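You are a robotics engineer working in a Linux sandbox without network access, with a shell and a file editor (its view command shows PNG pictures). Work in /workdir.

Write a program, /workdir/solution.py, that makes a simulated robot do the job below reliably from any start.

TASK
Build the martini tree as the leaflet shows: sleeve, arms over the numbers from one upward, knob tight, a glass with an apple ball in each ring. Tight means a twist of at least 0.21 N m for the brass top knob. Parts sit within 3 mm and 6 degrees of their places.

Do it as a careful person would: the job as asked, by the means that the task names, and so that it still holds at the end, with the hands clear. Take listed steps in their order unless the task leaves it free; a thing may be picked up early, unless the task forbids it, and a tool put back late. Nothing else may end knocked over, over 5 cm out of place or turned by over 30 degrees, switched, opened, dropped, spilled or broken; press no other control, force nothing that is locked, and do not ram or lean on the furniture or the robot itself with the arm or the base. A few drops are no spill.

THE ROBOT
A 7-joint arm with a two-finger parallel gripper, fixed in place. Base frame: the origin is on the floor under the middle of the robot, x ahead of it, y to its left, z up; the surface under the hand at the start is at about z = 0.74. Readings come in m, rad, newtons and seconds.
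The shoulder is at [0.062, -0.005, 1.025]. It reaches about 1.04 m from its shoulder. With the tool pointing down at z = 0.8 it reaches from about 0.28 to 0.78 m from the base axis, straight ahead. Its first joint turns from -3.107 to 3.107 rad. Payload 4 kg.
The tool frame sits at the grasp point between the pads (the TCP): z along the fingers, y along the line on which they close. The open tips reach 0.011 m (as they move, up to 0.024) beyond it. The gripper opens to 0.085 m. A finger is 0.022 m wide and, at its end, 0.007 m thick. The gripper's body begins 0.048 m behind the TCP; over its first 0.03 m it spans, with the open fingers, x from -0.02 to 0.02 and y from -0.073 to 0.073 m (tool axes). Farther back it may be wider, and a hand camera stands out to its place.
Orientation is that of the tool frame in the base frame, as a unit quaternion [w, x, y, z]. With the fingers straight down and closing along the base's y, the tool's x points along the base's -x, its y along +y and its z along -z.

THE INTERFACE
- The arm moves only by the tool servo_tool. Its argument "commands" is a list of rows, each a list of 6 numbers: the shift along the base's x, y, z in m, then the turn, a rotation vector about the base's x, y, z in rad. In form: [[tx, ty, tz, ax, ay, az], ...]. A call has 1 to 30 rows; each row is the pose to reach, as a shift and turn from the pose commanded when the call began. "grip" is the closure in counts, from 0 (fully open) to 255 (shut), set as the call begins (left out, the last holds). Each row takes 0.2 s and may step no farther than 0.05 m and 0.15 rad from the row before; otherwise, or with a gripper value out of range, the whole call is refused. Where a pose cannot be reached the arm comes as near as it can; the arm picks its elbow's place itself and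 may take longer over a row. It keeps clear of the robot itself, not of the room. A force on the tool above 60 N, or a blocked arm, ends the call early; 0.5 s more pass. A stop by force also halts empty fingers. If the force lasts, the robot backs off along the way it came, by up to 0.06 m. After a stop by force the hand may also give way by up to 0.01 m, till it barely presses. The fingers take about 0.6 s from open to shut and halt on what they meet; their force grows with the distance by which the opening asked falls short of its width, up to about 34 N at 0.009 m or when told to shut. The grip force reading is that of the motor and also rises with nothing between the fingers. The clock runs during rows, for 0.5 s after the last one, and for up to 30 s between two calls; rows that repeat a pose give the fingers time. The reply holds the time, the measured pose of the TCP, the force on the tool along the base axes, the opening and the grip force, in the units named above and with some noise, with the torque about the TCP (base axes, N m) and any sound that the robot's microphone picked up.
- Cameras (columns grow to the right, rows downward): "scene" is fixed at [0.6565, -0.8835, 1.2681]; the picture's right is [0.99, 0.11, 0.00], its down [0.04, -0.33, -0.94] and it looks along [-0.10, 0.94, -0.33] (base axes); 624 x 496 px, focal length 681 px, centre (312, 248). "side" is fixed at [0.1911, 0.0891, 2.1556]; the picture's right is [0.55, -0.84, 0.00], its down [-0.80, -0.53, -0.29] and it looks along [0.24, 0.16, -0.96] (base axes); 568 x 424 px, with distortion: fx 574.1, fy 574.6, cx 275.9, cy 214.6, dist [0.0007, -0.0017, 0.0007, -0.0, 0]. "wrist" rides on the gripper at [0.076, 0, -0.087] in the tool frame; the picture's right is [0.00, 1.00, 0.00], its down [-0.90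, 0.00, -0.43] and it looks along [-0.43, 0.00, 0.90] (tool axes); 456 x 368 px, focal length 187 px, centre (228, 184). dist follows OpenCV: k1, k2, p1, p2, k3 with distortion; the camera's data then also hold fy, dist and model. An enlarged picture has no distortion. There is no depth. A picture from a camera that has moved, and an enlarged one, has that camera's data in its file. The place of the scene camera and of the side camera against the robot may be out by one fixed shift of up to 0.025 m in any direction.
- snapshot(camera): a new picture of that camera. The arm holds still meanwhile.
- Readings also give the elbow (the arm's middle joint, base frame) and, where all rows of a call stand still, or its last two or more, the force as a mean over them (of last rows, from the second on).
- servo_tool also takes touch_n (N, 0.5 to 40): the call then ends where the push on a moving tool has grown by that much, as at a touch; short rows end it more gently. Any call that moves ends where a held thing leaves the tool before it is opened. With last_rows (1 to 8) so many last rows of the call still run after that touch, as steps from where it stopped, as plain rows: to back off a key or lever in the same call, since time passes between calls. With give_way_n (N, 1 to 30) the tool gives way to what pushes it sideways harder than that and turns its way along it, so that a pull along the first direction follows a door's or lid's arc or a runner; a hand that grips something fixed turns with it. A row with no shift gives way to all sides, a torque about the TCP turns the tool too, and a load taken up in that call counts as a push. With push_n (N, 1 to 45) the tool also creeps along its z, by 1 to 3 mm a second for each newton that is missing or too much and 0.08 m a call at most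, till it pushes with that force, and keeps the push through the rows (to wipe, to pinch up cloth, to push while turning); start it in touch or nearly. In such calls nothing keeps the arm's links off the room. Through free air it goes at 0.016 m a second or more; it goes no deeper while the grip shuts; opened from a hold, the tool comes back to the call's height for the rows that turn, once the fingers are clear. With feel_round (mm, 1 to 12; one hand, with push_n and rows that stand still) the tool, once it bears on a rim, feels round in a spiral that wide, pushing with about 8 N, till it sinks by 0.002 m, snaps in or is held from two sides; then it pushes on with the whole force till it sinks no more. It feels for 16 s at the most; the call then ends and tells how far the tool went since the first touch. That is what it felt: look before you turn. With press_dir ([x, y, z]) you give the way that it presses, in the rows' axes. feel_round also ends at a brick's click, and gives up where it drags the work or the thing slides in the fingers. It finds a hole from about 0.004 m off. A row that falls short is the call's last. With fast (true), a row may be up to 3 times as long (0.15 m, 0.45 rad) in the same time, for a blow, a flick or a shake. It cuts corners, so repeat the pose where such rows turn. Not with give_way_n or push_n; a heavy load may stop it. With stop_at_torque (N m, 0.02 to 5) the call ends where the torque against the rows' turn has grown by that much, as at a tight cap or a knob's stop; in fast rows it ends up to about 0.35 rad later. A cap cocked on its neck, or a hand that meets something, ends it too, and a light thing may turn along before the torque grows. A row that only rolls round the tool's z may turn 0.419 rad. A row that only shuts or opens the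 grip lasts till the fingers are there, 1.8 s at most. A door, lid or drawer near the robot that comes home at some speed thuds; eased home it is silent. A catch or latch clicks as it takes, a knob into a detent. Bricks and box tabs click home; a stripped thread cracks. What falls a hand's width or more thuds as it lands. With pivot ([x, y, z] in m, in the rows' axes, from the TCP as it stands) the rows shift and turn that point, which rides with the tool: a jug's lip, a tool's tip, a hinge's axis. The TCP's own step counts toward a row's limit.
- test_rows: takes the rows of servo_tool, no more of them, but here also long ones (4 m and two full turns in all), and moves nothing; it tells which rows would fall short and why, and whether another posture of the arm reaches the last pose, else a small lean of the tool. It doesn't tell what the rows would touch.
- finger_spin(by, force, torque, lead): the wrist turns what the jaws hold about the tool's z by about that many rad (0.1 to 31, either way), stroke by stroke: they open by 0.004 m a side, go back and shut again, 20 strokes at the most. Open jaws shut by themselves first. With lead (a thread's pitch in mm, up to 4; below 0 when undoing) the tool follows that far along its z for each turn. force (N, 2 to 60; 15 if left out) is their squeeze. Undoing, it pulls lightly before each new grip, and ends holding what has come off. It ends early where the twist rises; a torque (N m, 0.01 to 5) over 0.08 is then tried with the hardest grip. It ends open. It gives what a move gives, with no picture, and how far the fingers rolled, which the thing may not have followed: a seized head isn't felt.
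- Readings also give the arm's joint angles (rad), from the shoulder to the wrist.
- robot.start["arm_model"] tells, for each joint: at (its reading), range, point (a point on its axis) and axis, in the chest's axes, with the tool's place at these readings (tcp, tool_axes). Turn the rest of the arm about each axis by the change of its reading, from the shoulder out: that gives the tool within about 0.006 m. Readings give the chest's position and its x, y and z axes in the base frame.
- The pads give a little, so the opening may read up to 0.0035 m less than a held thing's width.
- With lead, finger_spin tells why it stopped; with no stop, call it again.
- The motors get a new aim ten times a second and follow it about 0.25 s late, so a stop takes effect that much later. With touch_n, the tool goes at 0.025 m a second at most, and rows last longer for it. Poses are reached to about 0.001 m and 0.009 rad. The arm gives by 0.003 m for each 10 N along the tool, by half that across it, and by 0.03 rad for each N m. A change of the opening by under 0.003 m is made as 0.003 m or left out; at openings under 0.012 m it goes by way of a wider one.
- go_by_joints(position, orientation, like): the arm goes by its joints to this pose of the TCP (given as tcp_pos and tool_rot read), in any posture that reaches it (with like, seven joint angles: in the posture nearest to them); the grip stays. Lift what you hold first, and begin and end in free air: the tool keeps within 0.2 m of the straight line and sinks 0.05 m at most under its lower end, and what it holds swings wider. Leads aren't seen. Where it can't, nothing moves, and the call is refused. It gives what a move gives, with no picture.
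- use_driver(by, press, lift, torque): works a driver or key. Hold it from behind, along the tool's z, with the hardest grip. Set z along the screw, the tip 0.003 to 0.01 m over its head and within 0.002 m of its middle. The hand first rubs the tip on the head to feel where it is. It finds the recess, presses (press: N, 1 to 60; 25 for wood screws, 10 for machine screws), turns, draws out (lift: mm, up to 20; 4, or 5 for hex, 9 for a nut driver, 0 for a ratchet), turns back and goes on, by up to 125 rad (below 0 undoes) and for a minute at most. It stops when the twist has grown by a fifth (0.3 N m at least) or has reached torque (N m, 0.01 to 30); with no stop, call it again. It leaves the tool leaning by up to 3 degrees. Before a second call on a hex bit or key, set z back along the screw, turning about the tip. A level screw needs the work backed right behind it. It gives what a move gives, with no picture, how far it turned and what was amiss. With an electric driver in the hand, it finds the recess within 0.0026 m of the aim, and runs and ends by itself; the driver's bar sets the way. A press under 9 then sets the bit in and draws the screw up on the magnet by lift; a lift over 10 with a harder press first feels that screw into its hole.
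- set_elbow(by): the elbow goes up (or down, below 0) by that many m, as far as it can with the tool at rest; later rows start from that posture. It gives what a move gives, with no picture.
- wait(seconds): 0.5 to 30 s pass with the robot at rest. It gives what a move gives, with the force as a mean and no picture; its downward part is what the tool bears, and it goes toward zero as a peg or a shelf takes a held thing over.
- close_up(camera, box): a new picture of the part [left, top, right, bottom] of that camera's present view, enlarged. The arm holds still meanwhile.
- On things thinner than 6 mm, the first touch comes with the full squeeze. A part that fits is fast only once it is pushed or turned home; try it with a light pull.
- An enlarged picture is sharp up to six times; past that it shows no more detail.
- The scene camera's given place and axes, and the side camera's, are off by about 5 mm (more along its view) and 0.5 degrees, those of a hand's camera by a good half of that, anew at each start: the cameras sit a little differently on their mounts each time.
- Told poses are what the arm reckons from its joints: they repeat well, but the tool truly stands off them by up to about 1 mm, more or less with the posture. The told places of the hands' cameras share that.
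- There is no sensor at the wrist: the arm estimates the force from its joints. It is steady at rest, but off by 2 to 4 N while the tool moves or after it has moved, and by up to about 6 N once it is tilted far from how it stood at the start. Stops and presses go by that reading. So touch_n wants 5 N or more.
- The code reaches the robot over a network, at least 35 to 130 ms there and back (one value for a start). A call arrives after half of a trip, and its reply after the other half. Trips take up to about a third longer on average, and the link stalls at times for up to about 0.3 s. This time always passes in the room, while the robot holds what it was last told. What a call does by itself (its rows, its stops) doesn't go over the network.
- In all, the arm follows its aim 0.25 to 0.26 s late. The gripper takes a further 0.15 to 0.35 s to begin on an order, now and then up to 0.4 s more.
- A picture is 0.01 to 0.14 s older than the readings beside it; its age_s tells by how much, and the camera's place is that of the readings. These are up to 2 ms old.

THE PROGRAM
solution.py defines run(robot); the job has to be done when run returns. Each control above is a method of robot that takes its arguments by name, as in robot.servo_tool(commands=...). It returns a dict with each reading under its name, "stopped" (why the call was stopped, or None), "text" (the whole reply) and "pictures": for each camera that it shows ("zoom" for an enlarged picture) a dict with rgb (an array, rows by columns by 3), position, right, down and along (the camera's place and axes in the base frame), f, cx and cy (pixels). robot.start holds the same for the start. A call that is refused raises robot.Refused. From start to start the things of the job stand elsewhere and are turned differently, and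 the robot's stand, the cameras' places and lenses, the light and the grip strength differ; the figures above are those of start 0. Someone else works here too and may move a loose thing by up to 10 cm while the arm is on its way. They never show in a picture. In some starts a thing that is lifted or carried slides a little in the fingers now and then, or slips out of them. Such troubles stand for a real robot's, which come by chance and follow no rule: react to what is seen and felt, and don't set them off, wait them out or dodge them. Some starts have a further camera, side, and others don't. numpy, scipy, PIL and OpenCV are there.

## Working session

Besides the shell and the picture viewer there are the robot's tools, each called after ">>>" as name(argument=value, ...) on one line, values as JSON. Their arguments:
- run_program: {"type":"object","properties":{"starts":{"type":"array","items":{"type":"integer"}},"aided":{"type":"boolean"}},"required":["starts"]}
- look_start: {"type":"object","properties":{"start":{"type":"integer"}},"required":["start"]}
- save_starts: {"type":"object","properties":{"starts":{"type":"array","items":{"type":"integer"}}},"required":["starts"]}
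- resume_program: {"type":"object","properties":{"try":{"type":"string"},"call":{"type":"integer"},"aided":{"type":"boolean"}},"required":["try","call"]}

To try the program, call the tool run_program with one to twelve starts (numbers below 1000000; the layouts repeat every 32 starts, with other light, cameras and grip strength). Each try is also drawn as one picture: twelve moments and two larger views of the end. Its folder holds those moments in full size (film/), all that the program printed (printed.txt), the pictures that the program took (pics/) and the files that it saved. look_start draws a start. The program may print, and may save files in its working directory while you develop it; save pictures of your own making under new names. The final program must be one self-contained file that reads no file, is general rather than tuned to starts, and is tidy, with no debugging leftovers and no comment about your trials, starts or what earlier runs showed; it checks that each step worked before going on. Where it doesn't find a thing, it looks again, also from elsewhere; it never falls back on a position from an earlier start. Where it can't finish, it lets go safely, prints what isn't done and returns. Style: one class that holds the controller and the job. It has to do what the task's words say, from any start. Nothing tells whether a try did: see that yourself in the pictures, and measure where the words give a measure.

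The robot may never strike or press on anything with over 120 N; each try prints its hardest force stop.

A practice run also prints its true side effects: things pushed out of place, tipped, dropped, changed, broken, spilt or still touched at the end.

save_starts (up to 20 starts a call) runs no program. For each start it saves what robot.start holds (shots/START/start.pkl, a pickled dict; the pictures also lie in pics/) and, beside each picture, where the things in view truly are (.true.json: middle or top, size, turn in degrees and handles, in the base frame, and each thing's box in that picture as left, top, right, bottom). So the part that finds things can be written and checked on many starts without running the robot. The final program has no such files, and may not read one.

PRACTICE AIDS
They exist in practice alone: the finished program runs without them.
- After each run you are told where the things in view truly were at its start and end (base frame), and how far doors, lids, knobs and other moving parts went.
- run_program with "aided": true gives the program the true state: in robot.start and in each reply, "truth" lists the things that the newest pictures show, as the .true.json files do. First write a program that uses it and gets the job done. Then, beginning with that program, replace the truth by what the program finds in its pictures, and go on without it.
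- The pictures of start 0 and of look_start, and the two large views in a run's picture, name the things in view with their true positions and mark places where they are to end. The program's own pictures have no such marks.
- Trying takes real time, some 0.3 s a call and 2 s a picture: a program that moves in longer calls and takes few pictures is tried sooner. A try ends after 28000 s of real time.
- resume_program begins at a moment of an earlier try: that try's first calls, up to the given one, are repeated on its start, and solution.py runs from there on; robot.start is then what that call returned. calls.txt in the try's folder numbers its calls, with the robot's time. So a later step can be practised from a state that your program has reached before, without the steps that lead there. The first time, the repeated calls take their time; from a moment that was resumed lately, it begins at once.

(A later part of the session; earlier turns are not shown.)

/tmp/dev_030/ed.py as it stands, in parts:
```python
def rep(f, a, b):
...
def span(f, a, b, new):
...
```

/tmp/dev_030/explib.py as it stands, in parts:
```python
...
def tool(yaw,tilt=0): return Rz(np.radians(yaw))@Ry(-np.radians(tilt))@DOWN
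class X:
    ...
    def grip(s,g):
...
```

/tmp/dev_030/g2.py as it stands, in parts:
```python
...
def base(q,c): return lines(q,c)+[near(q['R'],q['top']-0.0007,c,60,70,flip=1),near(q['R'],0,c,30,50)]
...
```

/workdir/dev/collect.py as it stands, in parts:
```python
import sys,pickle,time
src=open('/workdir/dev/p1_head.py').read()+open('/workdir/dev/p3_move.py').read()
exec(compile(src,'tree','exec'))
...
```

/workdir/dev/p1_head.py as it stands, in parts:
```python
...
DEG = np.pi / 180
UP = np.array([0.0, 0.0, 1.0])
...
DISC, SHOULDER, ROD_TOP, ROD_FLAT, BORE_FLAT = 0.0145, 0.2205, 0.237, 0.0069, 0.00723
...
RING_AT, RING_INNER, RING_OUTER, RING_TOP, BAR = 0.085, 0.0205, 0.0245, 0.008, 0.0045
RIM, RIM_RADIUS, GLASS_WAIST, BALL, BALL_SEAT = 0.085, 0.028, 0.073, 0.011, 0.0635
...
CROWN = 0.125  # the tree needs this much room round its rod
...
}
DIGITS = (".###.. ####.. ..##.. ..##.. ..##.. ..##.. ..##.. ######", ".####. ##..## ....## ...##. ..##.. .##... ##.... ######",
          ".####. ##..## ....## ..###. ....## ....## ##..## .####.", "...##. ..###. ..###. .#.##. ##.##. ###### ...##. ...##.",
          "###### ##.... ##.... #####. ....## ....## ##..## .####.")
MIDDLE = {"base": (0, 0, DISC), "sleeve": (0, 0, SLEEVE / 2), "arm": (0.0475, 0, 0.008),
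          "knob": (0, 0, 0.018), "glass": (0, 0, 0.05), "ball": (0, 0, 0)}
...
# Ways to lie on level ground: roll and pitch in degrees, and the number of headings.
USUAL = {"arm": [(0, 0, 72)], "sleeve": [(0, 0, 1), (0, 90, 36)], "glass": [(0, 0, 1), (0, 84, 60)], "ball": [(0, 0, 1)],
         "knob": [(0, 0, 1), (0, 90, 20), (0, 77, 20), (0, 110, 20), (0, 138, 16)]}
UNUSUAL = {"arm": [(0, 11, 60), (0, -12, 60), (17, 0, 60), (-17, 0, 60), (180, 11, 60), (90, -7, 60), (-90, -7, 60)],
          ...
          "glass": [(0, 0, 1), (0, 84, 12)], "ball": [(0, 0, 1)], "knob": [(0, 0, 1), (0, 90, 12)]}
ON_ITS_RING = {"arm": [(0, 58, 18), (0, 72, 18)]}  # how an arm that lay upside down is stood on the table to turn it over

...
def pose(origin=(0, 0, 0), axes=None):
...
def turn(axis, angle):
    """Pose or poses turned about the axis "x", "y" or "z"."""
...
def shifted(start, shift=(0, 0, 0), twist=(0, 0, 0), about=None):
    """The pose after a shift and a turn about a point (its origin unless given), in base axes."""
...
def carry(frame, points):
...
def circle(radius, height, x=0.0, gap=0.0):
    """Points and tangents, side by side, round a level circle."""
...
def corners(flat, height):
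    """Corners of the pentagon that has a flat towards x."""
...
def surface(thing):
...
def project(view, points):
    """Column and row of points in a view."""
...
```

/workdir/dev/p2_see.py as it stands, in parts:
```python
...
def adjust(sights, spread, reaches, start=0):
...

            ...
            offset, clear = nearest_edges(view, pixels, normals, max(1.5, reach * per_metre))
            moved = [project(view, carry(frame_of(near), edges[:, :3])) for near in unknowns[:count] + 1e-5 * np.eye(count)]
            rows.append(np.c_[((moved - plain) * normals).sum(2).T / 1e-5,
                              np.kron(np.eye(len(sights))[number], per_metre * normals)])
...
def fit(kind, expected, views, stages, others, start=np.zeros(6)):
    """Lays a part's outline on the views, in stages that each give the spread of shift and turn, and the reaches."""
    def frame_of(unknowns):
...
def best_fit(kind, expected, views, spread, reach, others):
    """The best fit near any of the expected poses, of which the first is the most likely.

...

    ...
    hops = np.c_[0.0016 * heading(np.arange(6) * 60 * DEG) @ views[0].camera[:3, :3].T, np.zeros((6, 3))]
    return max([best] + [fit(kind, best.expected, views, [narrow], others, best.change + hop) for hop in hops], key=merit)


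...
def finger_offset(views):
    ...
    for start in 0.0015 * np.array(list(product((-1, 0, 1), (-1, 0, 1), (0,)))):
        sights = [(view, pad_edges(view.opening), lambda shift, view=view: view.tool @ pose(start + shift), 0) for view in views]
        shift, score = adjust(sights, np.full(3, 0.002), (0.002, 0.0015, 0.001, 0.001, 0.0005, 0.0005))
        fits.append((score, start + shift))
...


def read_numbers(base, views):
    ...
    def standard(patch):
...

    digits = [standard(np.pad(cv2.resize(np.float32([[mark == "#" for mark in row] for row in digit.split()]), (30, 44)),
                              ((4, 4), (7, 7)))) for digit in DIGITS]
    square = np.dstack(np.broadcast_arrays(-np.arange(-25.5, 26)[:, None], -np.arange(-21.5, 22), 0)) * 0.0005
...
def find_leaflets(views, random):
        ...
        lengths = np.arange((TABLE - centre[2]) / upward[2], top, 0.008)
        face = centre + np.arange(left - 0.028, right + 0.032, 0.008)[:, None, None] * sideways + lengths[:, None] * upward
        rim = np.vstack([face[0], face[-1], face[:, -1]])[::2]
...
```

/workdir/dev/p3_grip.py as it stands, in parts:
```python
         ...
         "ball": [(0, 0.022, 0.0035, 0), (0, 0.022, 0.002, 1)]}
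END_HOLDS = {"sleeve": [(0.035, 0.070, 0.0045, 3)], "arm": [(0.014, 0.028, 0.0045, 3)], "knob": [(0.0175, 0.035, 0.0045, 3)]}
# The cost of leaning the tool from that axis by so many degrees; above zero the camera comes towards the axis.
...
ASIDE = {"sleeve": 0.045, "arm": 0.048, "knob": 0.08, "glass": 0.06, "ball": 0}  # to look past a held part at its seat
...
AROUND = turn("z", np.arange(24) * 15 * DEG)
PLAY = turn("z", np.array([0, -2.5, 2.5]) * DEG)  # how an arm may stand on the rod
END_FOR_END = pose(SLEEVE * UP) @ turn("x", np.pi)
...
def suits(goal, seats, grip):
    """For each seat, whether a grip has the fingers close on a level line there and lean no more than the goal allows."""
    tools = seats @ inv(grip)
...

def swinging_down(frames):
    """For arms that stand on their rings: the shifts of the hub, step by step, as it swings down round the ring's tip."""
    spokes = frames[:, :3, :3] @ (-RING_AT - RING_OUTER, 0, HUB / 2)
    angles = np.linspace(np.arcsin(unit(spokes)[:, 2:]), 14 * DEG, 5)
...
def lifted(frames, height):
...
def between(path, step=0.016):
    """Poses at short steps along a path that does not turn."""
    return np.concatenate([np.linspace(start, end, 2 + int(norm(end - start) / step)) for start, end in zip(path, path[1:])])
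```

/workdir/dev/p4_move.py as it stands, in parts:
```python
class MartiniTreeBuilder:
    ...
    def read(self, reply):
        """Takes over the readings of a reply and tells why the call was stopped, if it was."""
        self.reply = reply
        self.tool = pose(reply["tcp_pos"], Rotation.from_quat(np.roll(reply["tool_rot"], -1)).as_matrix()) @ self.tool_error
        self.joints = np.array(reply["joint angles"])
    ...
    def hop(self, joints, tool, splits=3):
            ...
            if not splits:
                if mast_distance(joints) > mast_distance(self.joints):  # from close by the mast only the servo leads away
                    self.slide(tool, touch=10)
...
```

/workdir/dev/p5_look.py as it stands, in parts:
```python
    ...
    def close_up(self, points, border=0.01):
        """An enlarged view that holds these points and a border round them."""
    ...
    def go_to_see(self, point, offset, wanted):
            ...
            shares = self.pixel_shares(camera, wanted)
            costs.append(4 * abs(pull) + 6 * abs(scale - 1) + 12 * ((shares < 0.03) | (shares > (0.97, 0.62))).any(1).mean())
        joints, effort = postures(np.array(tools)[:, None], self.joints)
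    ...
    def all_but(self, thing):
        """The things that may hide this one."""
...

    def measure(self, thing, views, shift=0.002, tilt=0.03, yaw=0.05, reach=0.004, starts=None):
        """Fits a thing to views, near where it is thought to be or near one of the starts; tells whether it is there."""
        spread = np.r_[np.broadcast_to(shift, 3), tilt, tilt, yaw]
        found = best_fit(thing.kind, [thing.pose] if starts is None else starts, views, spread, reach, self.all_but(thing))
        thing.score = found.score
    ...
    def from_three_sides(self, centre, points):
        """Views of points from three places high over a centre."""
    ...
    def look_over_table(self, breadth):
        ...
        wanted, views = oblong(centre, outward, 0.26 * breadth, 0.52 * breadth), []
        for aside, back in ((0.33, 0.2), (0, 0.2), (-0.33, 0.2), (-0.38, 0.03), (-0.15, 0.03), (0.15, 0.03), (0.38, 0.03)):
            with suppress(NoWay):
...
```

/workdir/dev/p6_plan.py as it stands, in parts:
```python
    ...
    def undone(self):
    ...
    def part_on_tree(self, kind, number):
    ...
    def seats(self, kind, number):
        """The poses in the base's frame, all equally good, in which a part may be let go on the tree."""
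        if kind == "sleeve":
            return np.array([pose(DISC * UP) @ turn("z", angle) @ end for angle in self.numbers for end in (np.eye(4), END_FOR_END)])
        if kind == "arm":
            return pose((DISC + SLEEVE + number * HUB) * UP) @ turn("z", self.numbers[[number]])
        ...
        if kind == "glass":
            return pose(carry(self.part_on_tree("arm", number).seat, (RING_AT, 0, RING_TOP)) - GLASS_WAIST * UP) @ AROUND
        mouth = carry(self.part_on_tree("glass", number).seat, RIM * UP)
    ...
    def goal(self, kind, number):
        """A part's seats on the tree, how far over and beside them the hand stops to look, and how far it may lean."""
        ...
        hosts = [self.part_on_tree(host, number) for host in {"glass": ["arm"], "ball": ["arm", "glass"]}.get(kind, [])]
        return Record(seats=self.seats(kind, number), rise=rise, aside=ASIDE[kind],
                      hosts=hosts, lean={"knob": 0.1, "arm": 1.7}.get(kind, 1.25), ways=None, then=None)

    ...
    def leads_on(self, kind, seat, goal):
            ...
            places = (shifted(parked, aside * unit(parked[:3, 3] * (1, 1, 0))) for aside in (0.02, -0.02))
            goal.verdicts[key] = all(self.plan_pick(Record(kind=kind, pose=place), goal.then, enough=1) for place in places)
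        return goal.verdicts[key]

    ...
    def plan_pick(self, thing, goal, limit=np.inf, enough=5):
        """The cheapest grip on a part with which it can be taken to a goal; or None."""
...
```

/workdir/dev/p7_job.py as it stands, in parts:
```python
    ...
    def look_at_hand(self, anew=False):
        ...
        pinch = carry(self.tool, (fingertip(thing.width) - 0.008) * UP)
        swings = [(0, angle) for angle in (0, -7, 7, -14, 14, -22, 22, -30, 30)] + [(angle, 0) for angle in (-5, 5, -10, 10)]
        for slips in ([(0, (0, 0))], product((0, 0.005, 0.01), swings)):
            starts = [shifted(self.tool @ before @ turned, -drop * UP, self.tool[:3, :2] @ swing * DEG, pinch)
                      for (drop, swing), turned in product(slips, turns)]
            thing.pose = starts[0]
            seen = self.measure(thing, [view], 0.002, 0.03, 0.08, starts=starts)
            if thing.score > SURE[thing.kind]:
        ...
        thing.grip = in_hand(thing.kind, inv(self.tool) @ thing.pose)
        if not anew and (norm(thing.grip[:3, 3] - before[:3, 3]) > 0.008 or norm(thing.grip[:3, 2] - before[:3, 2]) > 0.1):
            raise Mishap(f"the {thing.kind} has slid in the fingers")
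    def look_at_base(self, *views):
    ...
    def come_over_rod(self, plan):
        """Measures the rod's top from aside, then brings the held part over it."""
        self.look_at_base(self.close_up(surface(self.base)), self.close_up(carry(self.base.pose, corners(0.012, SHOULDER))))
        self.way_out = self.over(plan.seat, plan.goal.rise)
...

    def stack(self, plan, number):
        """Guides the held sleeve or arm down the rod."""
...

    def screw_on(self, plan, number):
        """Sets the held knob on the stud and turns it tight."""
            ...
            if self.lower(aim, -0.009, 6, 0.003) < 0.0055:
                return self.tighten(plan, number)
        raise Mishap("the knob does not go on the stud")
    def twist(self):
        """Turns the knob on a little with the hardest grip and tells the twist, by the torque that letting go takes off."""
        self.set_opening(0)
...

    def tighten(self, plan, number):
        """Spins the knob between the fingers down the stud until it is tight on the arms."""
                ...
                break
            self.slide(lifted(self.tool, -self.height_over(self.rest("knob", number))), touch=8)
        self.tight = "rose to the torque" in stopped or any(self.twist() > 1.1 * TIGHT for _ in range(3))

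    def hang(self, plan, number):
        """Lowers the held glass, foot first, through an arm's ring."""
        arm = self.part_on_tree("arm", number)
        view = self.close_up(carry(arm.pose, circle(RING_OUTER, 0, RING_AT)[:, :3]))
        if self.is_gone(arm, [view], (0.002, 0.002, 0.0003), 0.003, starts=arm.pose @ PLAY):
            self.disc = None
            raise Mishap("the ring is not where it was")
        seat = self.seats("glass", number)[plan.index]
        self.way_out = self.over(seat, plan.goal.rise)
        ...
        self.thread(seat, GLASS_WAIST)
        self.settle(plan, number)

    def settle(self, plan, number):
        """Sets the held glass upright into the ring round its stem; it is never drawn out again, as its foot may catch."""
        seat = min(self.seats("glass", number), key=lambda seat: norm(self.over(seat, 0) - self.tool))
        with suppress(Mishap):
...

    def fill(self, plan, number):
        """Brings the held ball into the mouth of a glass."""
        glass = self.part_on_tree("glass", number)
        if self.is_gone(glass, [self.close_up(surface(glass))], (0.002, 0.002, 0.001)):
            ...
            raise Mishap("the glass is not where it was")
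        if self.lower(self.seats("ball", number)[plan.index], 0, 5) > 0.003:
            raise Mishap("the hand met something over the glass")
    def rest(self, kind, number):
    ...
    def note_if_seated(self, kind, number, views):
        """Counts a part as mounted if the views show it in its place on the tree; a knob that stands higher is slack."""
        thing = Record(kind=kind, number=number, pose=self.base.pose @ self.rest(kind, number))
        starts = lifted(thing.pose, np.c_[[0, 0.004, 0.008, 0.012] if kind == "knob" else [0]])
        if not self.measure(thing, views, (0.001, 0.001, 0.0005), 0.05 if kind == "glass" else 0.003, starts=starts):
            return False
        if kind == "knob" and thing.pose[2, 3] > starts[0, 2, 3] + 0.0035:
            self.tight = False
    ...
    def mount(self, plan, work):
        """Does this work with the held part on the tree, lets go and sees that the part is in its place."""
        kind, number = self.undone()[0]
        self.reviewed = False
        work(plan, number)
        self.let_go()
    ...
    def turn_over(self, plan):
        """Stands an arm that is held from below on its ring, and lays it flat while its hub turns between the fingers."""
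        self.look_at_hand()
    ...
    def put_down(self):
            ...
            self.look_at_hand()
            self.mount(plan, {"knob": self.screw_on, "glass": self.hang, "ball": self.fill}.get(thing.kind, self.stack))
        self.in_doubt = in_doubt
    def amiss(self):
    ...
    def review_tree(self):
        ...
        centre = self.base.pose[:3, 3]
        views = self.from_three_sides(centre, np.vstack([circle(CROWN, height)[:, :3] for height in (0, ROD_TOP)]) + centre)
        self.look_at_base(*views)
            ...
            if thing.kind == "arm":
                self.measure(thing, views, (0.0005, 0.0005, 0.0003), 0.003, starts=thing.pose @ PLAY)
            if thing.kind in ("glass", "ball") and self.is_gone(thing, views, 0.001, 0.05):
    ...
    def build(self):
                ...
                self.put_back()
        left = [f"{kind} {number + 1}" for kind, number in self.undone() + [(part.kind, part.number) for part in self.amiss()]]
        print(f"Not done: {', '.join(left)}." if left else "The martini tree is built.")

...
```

```bash
cd /workdir; cat > /tmp/e11.py <<'E'
exec(open('/workdir/dev/ed.py').read())
span('p1_head.py','DIGITS = (','MIDDLE = {','''DIGITS = (".###.. ####.. ..##.. ..##.. ..##.. ..##.. ..##.. ######",  # the numbers on the base, row by row
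          ".####. ##..## ....## ...##. ..##.. .##... ##.... ######",
          ".####. ##..## ....## ..###. ....## ....## ##..## .####.",
          "...##. ..###. ..###. .#.##. ##.##. ###### ...##. ...##.",
          "###### ##.... ##.... #####. ....## ....## ##..## .####.")
''')
rep('p1_head.py','''"glass": [(0, 0, 1), (0, 84, 60)], "ball": [(0, 0, 1)],
         "knob": [(0, 0, 1), (0, 90, 20), (0, 77, 20), (0, 110, 20), (0, 138, 16)]}''','''"glass": [(0, 0, 1), (0, 84, 60)],
         "ball": [(0, 0, 1)], "knob": [(0, 0, 1), (0, 90, 20), (0, 77, 20), (0, 110, 20), (0, 138, 16)]}''')
rep('p1_head.py','# how an arm that lay upside down is stood on the table to turn it over','# halfway in turning over an arm that lies upside down')
rep('p2_see.py','''            moved = [project(view, carry(frame_of(near), edges[:, :3])) for near in unknowns[:count] + 1e-5 * np.eye(count)]''',
'''            moved = [project(view, carry(frame_of(near), edges[:, :3]))
                     for near in unknowns[:count] + 1e-5 * np.eye(count)]''')
rep('p2_see.py','''    return max([best] + [fit(kind, best.expected, views, [narrow], others, best.change + hop) for hop in hops], key=merit)''',
'''    rivals = [fit(kind, best.expected, views, [narrow], others, best.change + hop) for hop in hops]
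    return max([best] + rivals, key=merit)''')
rep('p2_see.py','''view.tool @ pose(start + shift), 0) for view in views]''','''view.tool @ pose(start + shift), 0)
                  for view in views]''')
rep('p2_see.py','''    digits = [standard(np.pad(cv2.resize(np.float32([[mark == "#" for mark in row] for row in digit.split()]), (30, 44)),
                              ((4, 4), (7, 7)))) for digit in DIGITS]''','''    bitmaps = np.float32([[[mark == "#" for mark in row] for row in digit.split()] for digit in DIGITS])
    digits = [standard(np.pad(cv2.resize(bitmap, (30, 44)), ((4, 4), (7, 7)))) for bitmap in bitmaps]''')
rep('p2_see.py','''        face = centre + np.arange(left - 0.028, right + 0.032, 0.008)[:, None, None] * sideways + lengths[:, None] * upward''',
'''        widths = np.arange(left - 0.028, right + 0.032, 0.008)
        face = centre + widths[:, None, None] * sideways + lengths[:, None] * upward''')
rep('p3_grip.py','''"arm": [(0.014, 0.028, 0.0045, 3)], "knob": [(0.0175''','''"arm": [(0.014, 0.028, 0.0045, 3)],  # by their two ends
             "knob": [(0.0175''')
span('p3_grip.py','''    """For each seat, whether a grip''','''

def swinging_down''','''    """For each seat, whether a grip has the fingers close on a level line there and lean no more than they may."""
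    tools = seats @ inv(grip)
    of_use = goal.ways is not ON_ITS_RING or grip[2, 2] > -0.1  # only an arm that is held from below needs turning over
    return (abs(tools[:, 2, 1]) < 0.25) & (tools[:, 2, 2] < -np.cos(goal.lean)) & of_use
''')
rep('p3_grip.py',"""the shifts of the hub, step by step, as it swings down round the ring's tip.""","""the shifts of the hub, step by step, as it swings down round the tip.""")
rep('p3_grip.py','''    return np.concatenate([np.linspace(start, end, 2 + int(norm(end - start) / step)) for start, end in zip(path, path[1:])])''',
'''    legs = zip(path, path[1:])
    return np.concatenate([np.linspace(start, end, 2 + int(norm(end - start) / step)) for start, end in legs])''')
rep('p4_move.py','''        self.tool = pose(reply["tcp_pos"], Rotation.from_quat(np.roll(reply["tool_rot"], -1)).as_matrix()) @ self.tool_error''',
'''        axes = Rotation.from_quat(np.roll(reply["tool_rot"], -1)).as_matrix()
        self.tool = pose(reply["tcp_pos"], axes) @ self.tool_error''')
rep('p4_move.py','# from close by the mast only the servo leads away','# only the servo leads away from the mast')
rep('p5_look.py','''            costs.append(4 * abs(pull) + 6 * abs(scale - 1) + 12 * ((shares < 0.03) | (shares > (0.97, 0.62))).any(1).mean())''',
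'''            unseen = ((shares < 0.03) | (shares > (0.97, 0.62))).any(1).mean()
            costs.append(4 * abs(pull) + 6 * abs(scale - 1) + 12 * unseen)''')
rep('p5_look.py','near where it is thought to be or near one of the starts; tells whether it is there.','near where it is thought to be or near a guess; tells whether it is there.')
rep('p5_look.py','reach=0.004, starts=None):','reach=0.004, guesses=None):')
rep('p5_look.py','''        found = best_fit(thing.kind, [thing.pose] if starts is None else starts, views, spread, reach, self.all_but(thing))''',
'''        expected = [thing.pose] if guesses is None else guesses
        found = best_fit(thing.kind, expected, views, spread, reach, self.all_but(thing))''')
rep('p5_look.py','''        for aside, back in ((0.33, 0.2), (0, 0.2), (-0.33, 0.2), (-0.38, 0.03), (-0.15, 0.03), (0.15, 0.03), (0.38, 0.03)):''',
'''        for aside, back in (*product((0.33, 0, -0.33), [0.2]), *product((-0.38, -0.15, 0.15, 0.38), [0.03])):''')
rep('p6_plan.py','''            return np.array([pose(DISC * UP) @ turn("z", angle) @ end for angle in self.numbers for end in (np.eye(4), END_FOR_END)])''',
'''            return np.array([pose(DISC * UP) @ turn("z", angle) @ end
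                             for angle in self.numbers for end in (np.eye(4), END_FOR_END)])''')
rep('p6_plan.py','''            return pose(carry(self.part_on_tree("arm", number).seat, (RING_AT, 0, RING_TOP)) - GLASS_WAIST * UP) @ AROUND''',
'''            ring = carry(self.part_on_tree("arm", number).seat, (RING_AT, 0, RING_TOP))
            return pose(ring - GLASS_WAIST * UP) @ AROUND''')
rep('p6_plan.py','''all(self.plan_pick(Record(kind=kind, pose=place), goal.then, enough=1) for place in places)''',
'''all(self.plan_pick(Record(kind=kind, pose=place), goal.then, enough=1)
                                     for place in places)''')
rep('p7_job.py','''        swings = [(0, angle) for angle in (0, -7, 7, -14, 14, -22, 22, -30, 30)] + [(angle, 0) for angle in (-5, 5, -10, 10)]''',
'''        swings = [*product([0], (0, -7, 7, -14, 14, -22, 22, -30, 30)), *product((-5, 5, -10, 10), [0])]''')
rep('p7_job.py','''            starts = [shifted(self.tool @ before @ turned, -drop * UP, self.tool[:3, :2] @ swing * DEG, pinch)
                      for (drop, swing), turned in product(slips, turns)]
            thing.pose = starts[0]
            seen = self.measure(thing, [view], 0.002, 0.03, 0.08, starts=starts)''','''            guesses = [shifted(self.tool @ before @ turned, -drop * UP, self.tool[:3, :2] @ swing * DEG, pinch)
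                       for (drop, swing), turned in product(slips, turns)]
            thing.pose = guesses[0]
            seen = self.measure(thing, [view], 0.002, 0.03, 0.08, guesses=guesses)''')
rep('p7_job.py','''        if not anew and (norm(thing.grip[:3, 3] - before[:3, 3]) > 0.008 or norm(thing.grip[:3, 2] - before[:3, 2]) > 0.1):''',
'''        swing, shift = norm((thing.grip - before)[:3, 2:], axis=0)
        if not anew and (shift > 0.008 or swing > 0.1):''')
rep('p7_job.py','''        self.look_at_base(self.close_up(surface(self.base)), self.close_up(carry(self.base.pose, corners(0.012, SHOULDER))))''',
'''        top = carry(self.base.pose, corners(0.012, SHOULDER))
        self.look_at_base(self.close_up(surface(self.base)), self.close_up(top))''')
rep('p7_job.py','Turns the knob on a little with the hardest grip and tells the twist, by the torque that letting go takes off.','Turns the knob on a little with the hardest grip and tells the twist: the torque that letting go ends.')
rep('p7_job.py','Sets the held glass upright into the ring round its stem; it is never drawn out again, as its foot may catch.','Sets the held glass upright into the ring round its stem; it is not drawn out again: its foot may catch.')
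rep('p7_job.py','Counts a part as mounted if the views show it in its place on the tree; a knob that stands higher is slack.','Counts a part as mounted if the views show it in its place on the tree; a knob that is higher is slack.')
rep('p7_job.py','''        starts = lifted(thing.pose, np.c_[[0, 0.004, 0.008, 0.012] if kind == "knob" else [0]])
        if not self.measure(thing, views, (0.001, 0.001, 0.0005), 0.05 if kind == "glass" else 0.003, starts=starts):
            return False
        if kind == "knob" and thing.pose[2, 3] > starts[0, 2, 3] + 0.0035:''','''        guesses = lifted(thing.pose, np.c_[[0, 0.004, 0.008, 0.012] if kind == "knob" else [0]])
        if not self.measure(thing, views, (0.001, 0.001, 0.0005), 0.05 if kind == "glass" else 0.003, guesses=guesses):
            return False
        if kind == "knob" and thing.pose[2, 3] > guesses[0, 2, 3] + 0.0035:''')
rep('p7_job.py','0.003, starts=arm.pose @ PLAY)','0.003, guesses=arm.pose @ PLAY)')
rep('p7_job.py','0.003, starts=thing.pose @ PLAY)','0.003, guesses=thing.pose @ PLAY)')
rep('p7_job.py','Stands an arm that is held from below on its ring, and lays it flat while its hub turns between the fingers.','Stands an arm that is held from below on its ring, and lays it flat while its hub turns in the fingers.')
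rep('p7_job.py','''        views = self.from_three_sides(centre, np.vstack([circle(CROWN, height)[:, :3] for height in (0, ROD_TOP)]) + centre)''',
'''        crown = centre + np.vstack([circle(CROWN, height)[:, :3] for height in (0, ROD_TOP)])
        views = self.from_three_sides(centre, crown)''')
rep('p7_job.py','''        left = [f"{kind} {number + 1}" for kind, number in self.undone() + [(part.kind, part.number) for part in self.amiss()]]
''','''        left = self.undone() + [(part.kind, part.number) for part in self.amiss()]
        left = [f"{kind} {number + 1}" for kind, number in left]
''')
# the work on the tree takes the step's number from the plan
rep('p6_plan.py','''        return Record(seats=self.seats(kind, number), rise=rise, aside=ASIDE[kind],
                      hosts=hosts, lean=''','''        return Record(seats=self.seats(kind, number), rise=rise, aside=ASIDE[kind], hosts=hosts, number=number,
                      lean=''')
rep('p7_job.py','def stack(self, plan, number):','def stack(self, plan):')
rep('p7_job.py','def screw_on(self, plan, number):','def screw_on(self, plan):')
rep('p7_job.py','return self.tighten(plan, number)','return self.tighten(plan)')
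rep('p7_job.py','def tighten(self, plan, number):','def tighten(self, plan):')
rep('p7_job.py','self.rest("knob", number)','self.rest("knob", plan.goal.number)')
rep('p7_job.py','def hang(self, plan, number):','def hang(self, plan):')
rep('p7_job.py','''        arm = self.part_on_tree("arm", number)
        view''','''        arm = self.part_on_tree("arm", plan.goal.number)
        view''')
rep('p7_job.py','seat = self.seats("glass", number)[plan.index]','seat = self.seats("glass", plan.goal.number)[plan.index]')
rep('p7_job.py','self.settle(plan, number)\n','self.settle(plan)\n')
rep('p7_job.py','def settle(self, plan, number):','def settle(self, plan):')
rep('p7_job.py','min(self.seats("glass", number), key','min(self.seats("glass", plan.goal.number), key')
rep('p7_job.py','def fill(self, plan, number):','def fill(self, plan):')
rep('p7_job.py','glass = self.part_on_tree("glass", number)','glass = self.part_on_tree("glass", plan.goal.number)')
rep('p7_job.py','self.seats("ball", number)[plan.index]','self.seats("ball", plan.goal.number)[plan.index]')
rep('p7_job.py','''        kind, number = self.undone()[0]
        self.reviewed = False
        work(plan, number)''','''        kind, number = self.held.kind, plan.goal.number
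        self.reviewed = False
        work(plan)''')
rep('p7_job.py','''            self.mount(plan, {"knob": self.screw_on, "glass": self.hang, "ball": self.fill}.get(thing.kind, self.stack))''','''            self.mount(plan, {"knob": self.screw_on, "glass": self.hang, "ball": self.fill}.get(thing.kind, self.stack))''')
E
python /tmp/e11.py; python dev/make.py final; awk 'length>120{print FNR": "$0}' solution.py; grep -n "starts\b" solution.py; grep -n -i "trial\|start [0-9]\|debug\|log(" solution.py; wc solution.py
```

```text
596:            starts = ((np.rint(project(view, spots[members] + lift) / 2) + MARGIN) @ strides[:2]).astype(np.int32)
597:            scores[members] += planes.take(steps.T[:, :, None] + starts).sum(0, dtype=np.int16).T / (100 * len(steps.T))
627:    light = np.log(colours([view], points).mean(2) + 10)
642:    light = np.log([colours([view], points).mean(2) + 10 for view in views])
698:    red, green, blue = np.moveaxis(np.log((colour + 4) / (grey + 4)), -1, 0)
  1889  12726 104177 solution.py
```

```bash
cd /workdir; sed -i 's/            starts = ((np.rint/            origins = ((np.rint/; s/            scores\[members\] += planes.take(steps.T\[:, :, None\] + starts).sum(0, dtype=np.int16).T \/ (100 \* len(steps.T))/            totals = planes.take(steps.T[:, :, None] + origins).sum(0, dtype=np.int16)\n            scores[members] += totals.T \/ (100 * len(steps.T))/' dev/p2_see.py; sed -n 179,185p dev/p2_see.py; python dev/make.py; cat dev/sum.py
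```

```text
            directions = np.rint(np.arctan2(normals[..., 1], normals[..., 0]) * 8 / np.pi) % 8
            steps = (np.dstack([offsets, directions]) @ strides).astype(np.int32)
            origins = ((np.rint(project(view, spots[members] + lift) / 2) + MARGIN) @ strides[:2]).astype(np.int32)
            totals = planes.take(steps.T[:, :, None] + origins).sum(0, dtype=np.int16)
            scores[members] += totals.T / (100 * len(steps.T))
            counts[members] += 1
    return scores.argmax(1), scores.max(1) / counts
#!/usr/bin/env python3
# sum.py RUNPREFIX : mishaps, stops and the end of each log
import sys,glob,re
for d in sorted(glob.glob(f'/workdir/runs/{sys.argv[1]}*')):
    L=open(d+'/log.txt').read().splitlines(); step=''; out=[]
    for l in L:
        if 'CHECKPOINT' in l: step=' '.join(l.split('STEP')[1].split()[:2]); ck=l.split()[3]
        if 'MISHAP' in l: out.append(f"{l.split()[0]}({step},{ck}) {l.split('MISHAP')[1][:70]}")
        elif 'STOP' in l and 'twist at the wrist' not in l and not (step.startswith('knob') and 'as much as was asked' in l): out.append(f"{l.split()[0]}({step}) stop:{l.split('STOP')[1][17:50]}")
        elif 'REFUSED' in l: out.append(f"{l.split()[0]} refused")
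        elif 'STOCK' in l: out.append('stock'+l.split()[3])
        elif 'MEND' in l: out.append(' '.join(l.split()[2:]))
        elif 'to park' in l: out.append(f"park {l.split()[3]}")
        elif 'Error' in l: out.append(l[:150])
    print(d.split('/')[-1],'|',open(d+'/printed.txt').read().strip().splitlines()[-2:] if glob.glob(d+'/printed.txt') else L[-1][:60]); print('    '+'; '.join(out)[:int(sys.argv[2]) if len(sys.argv)>2 else 900])
```

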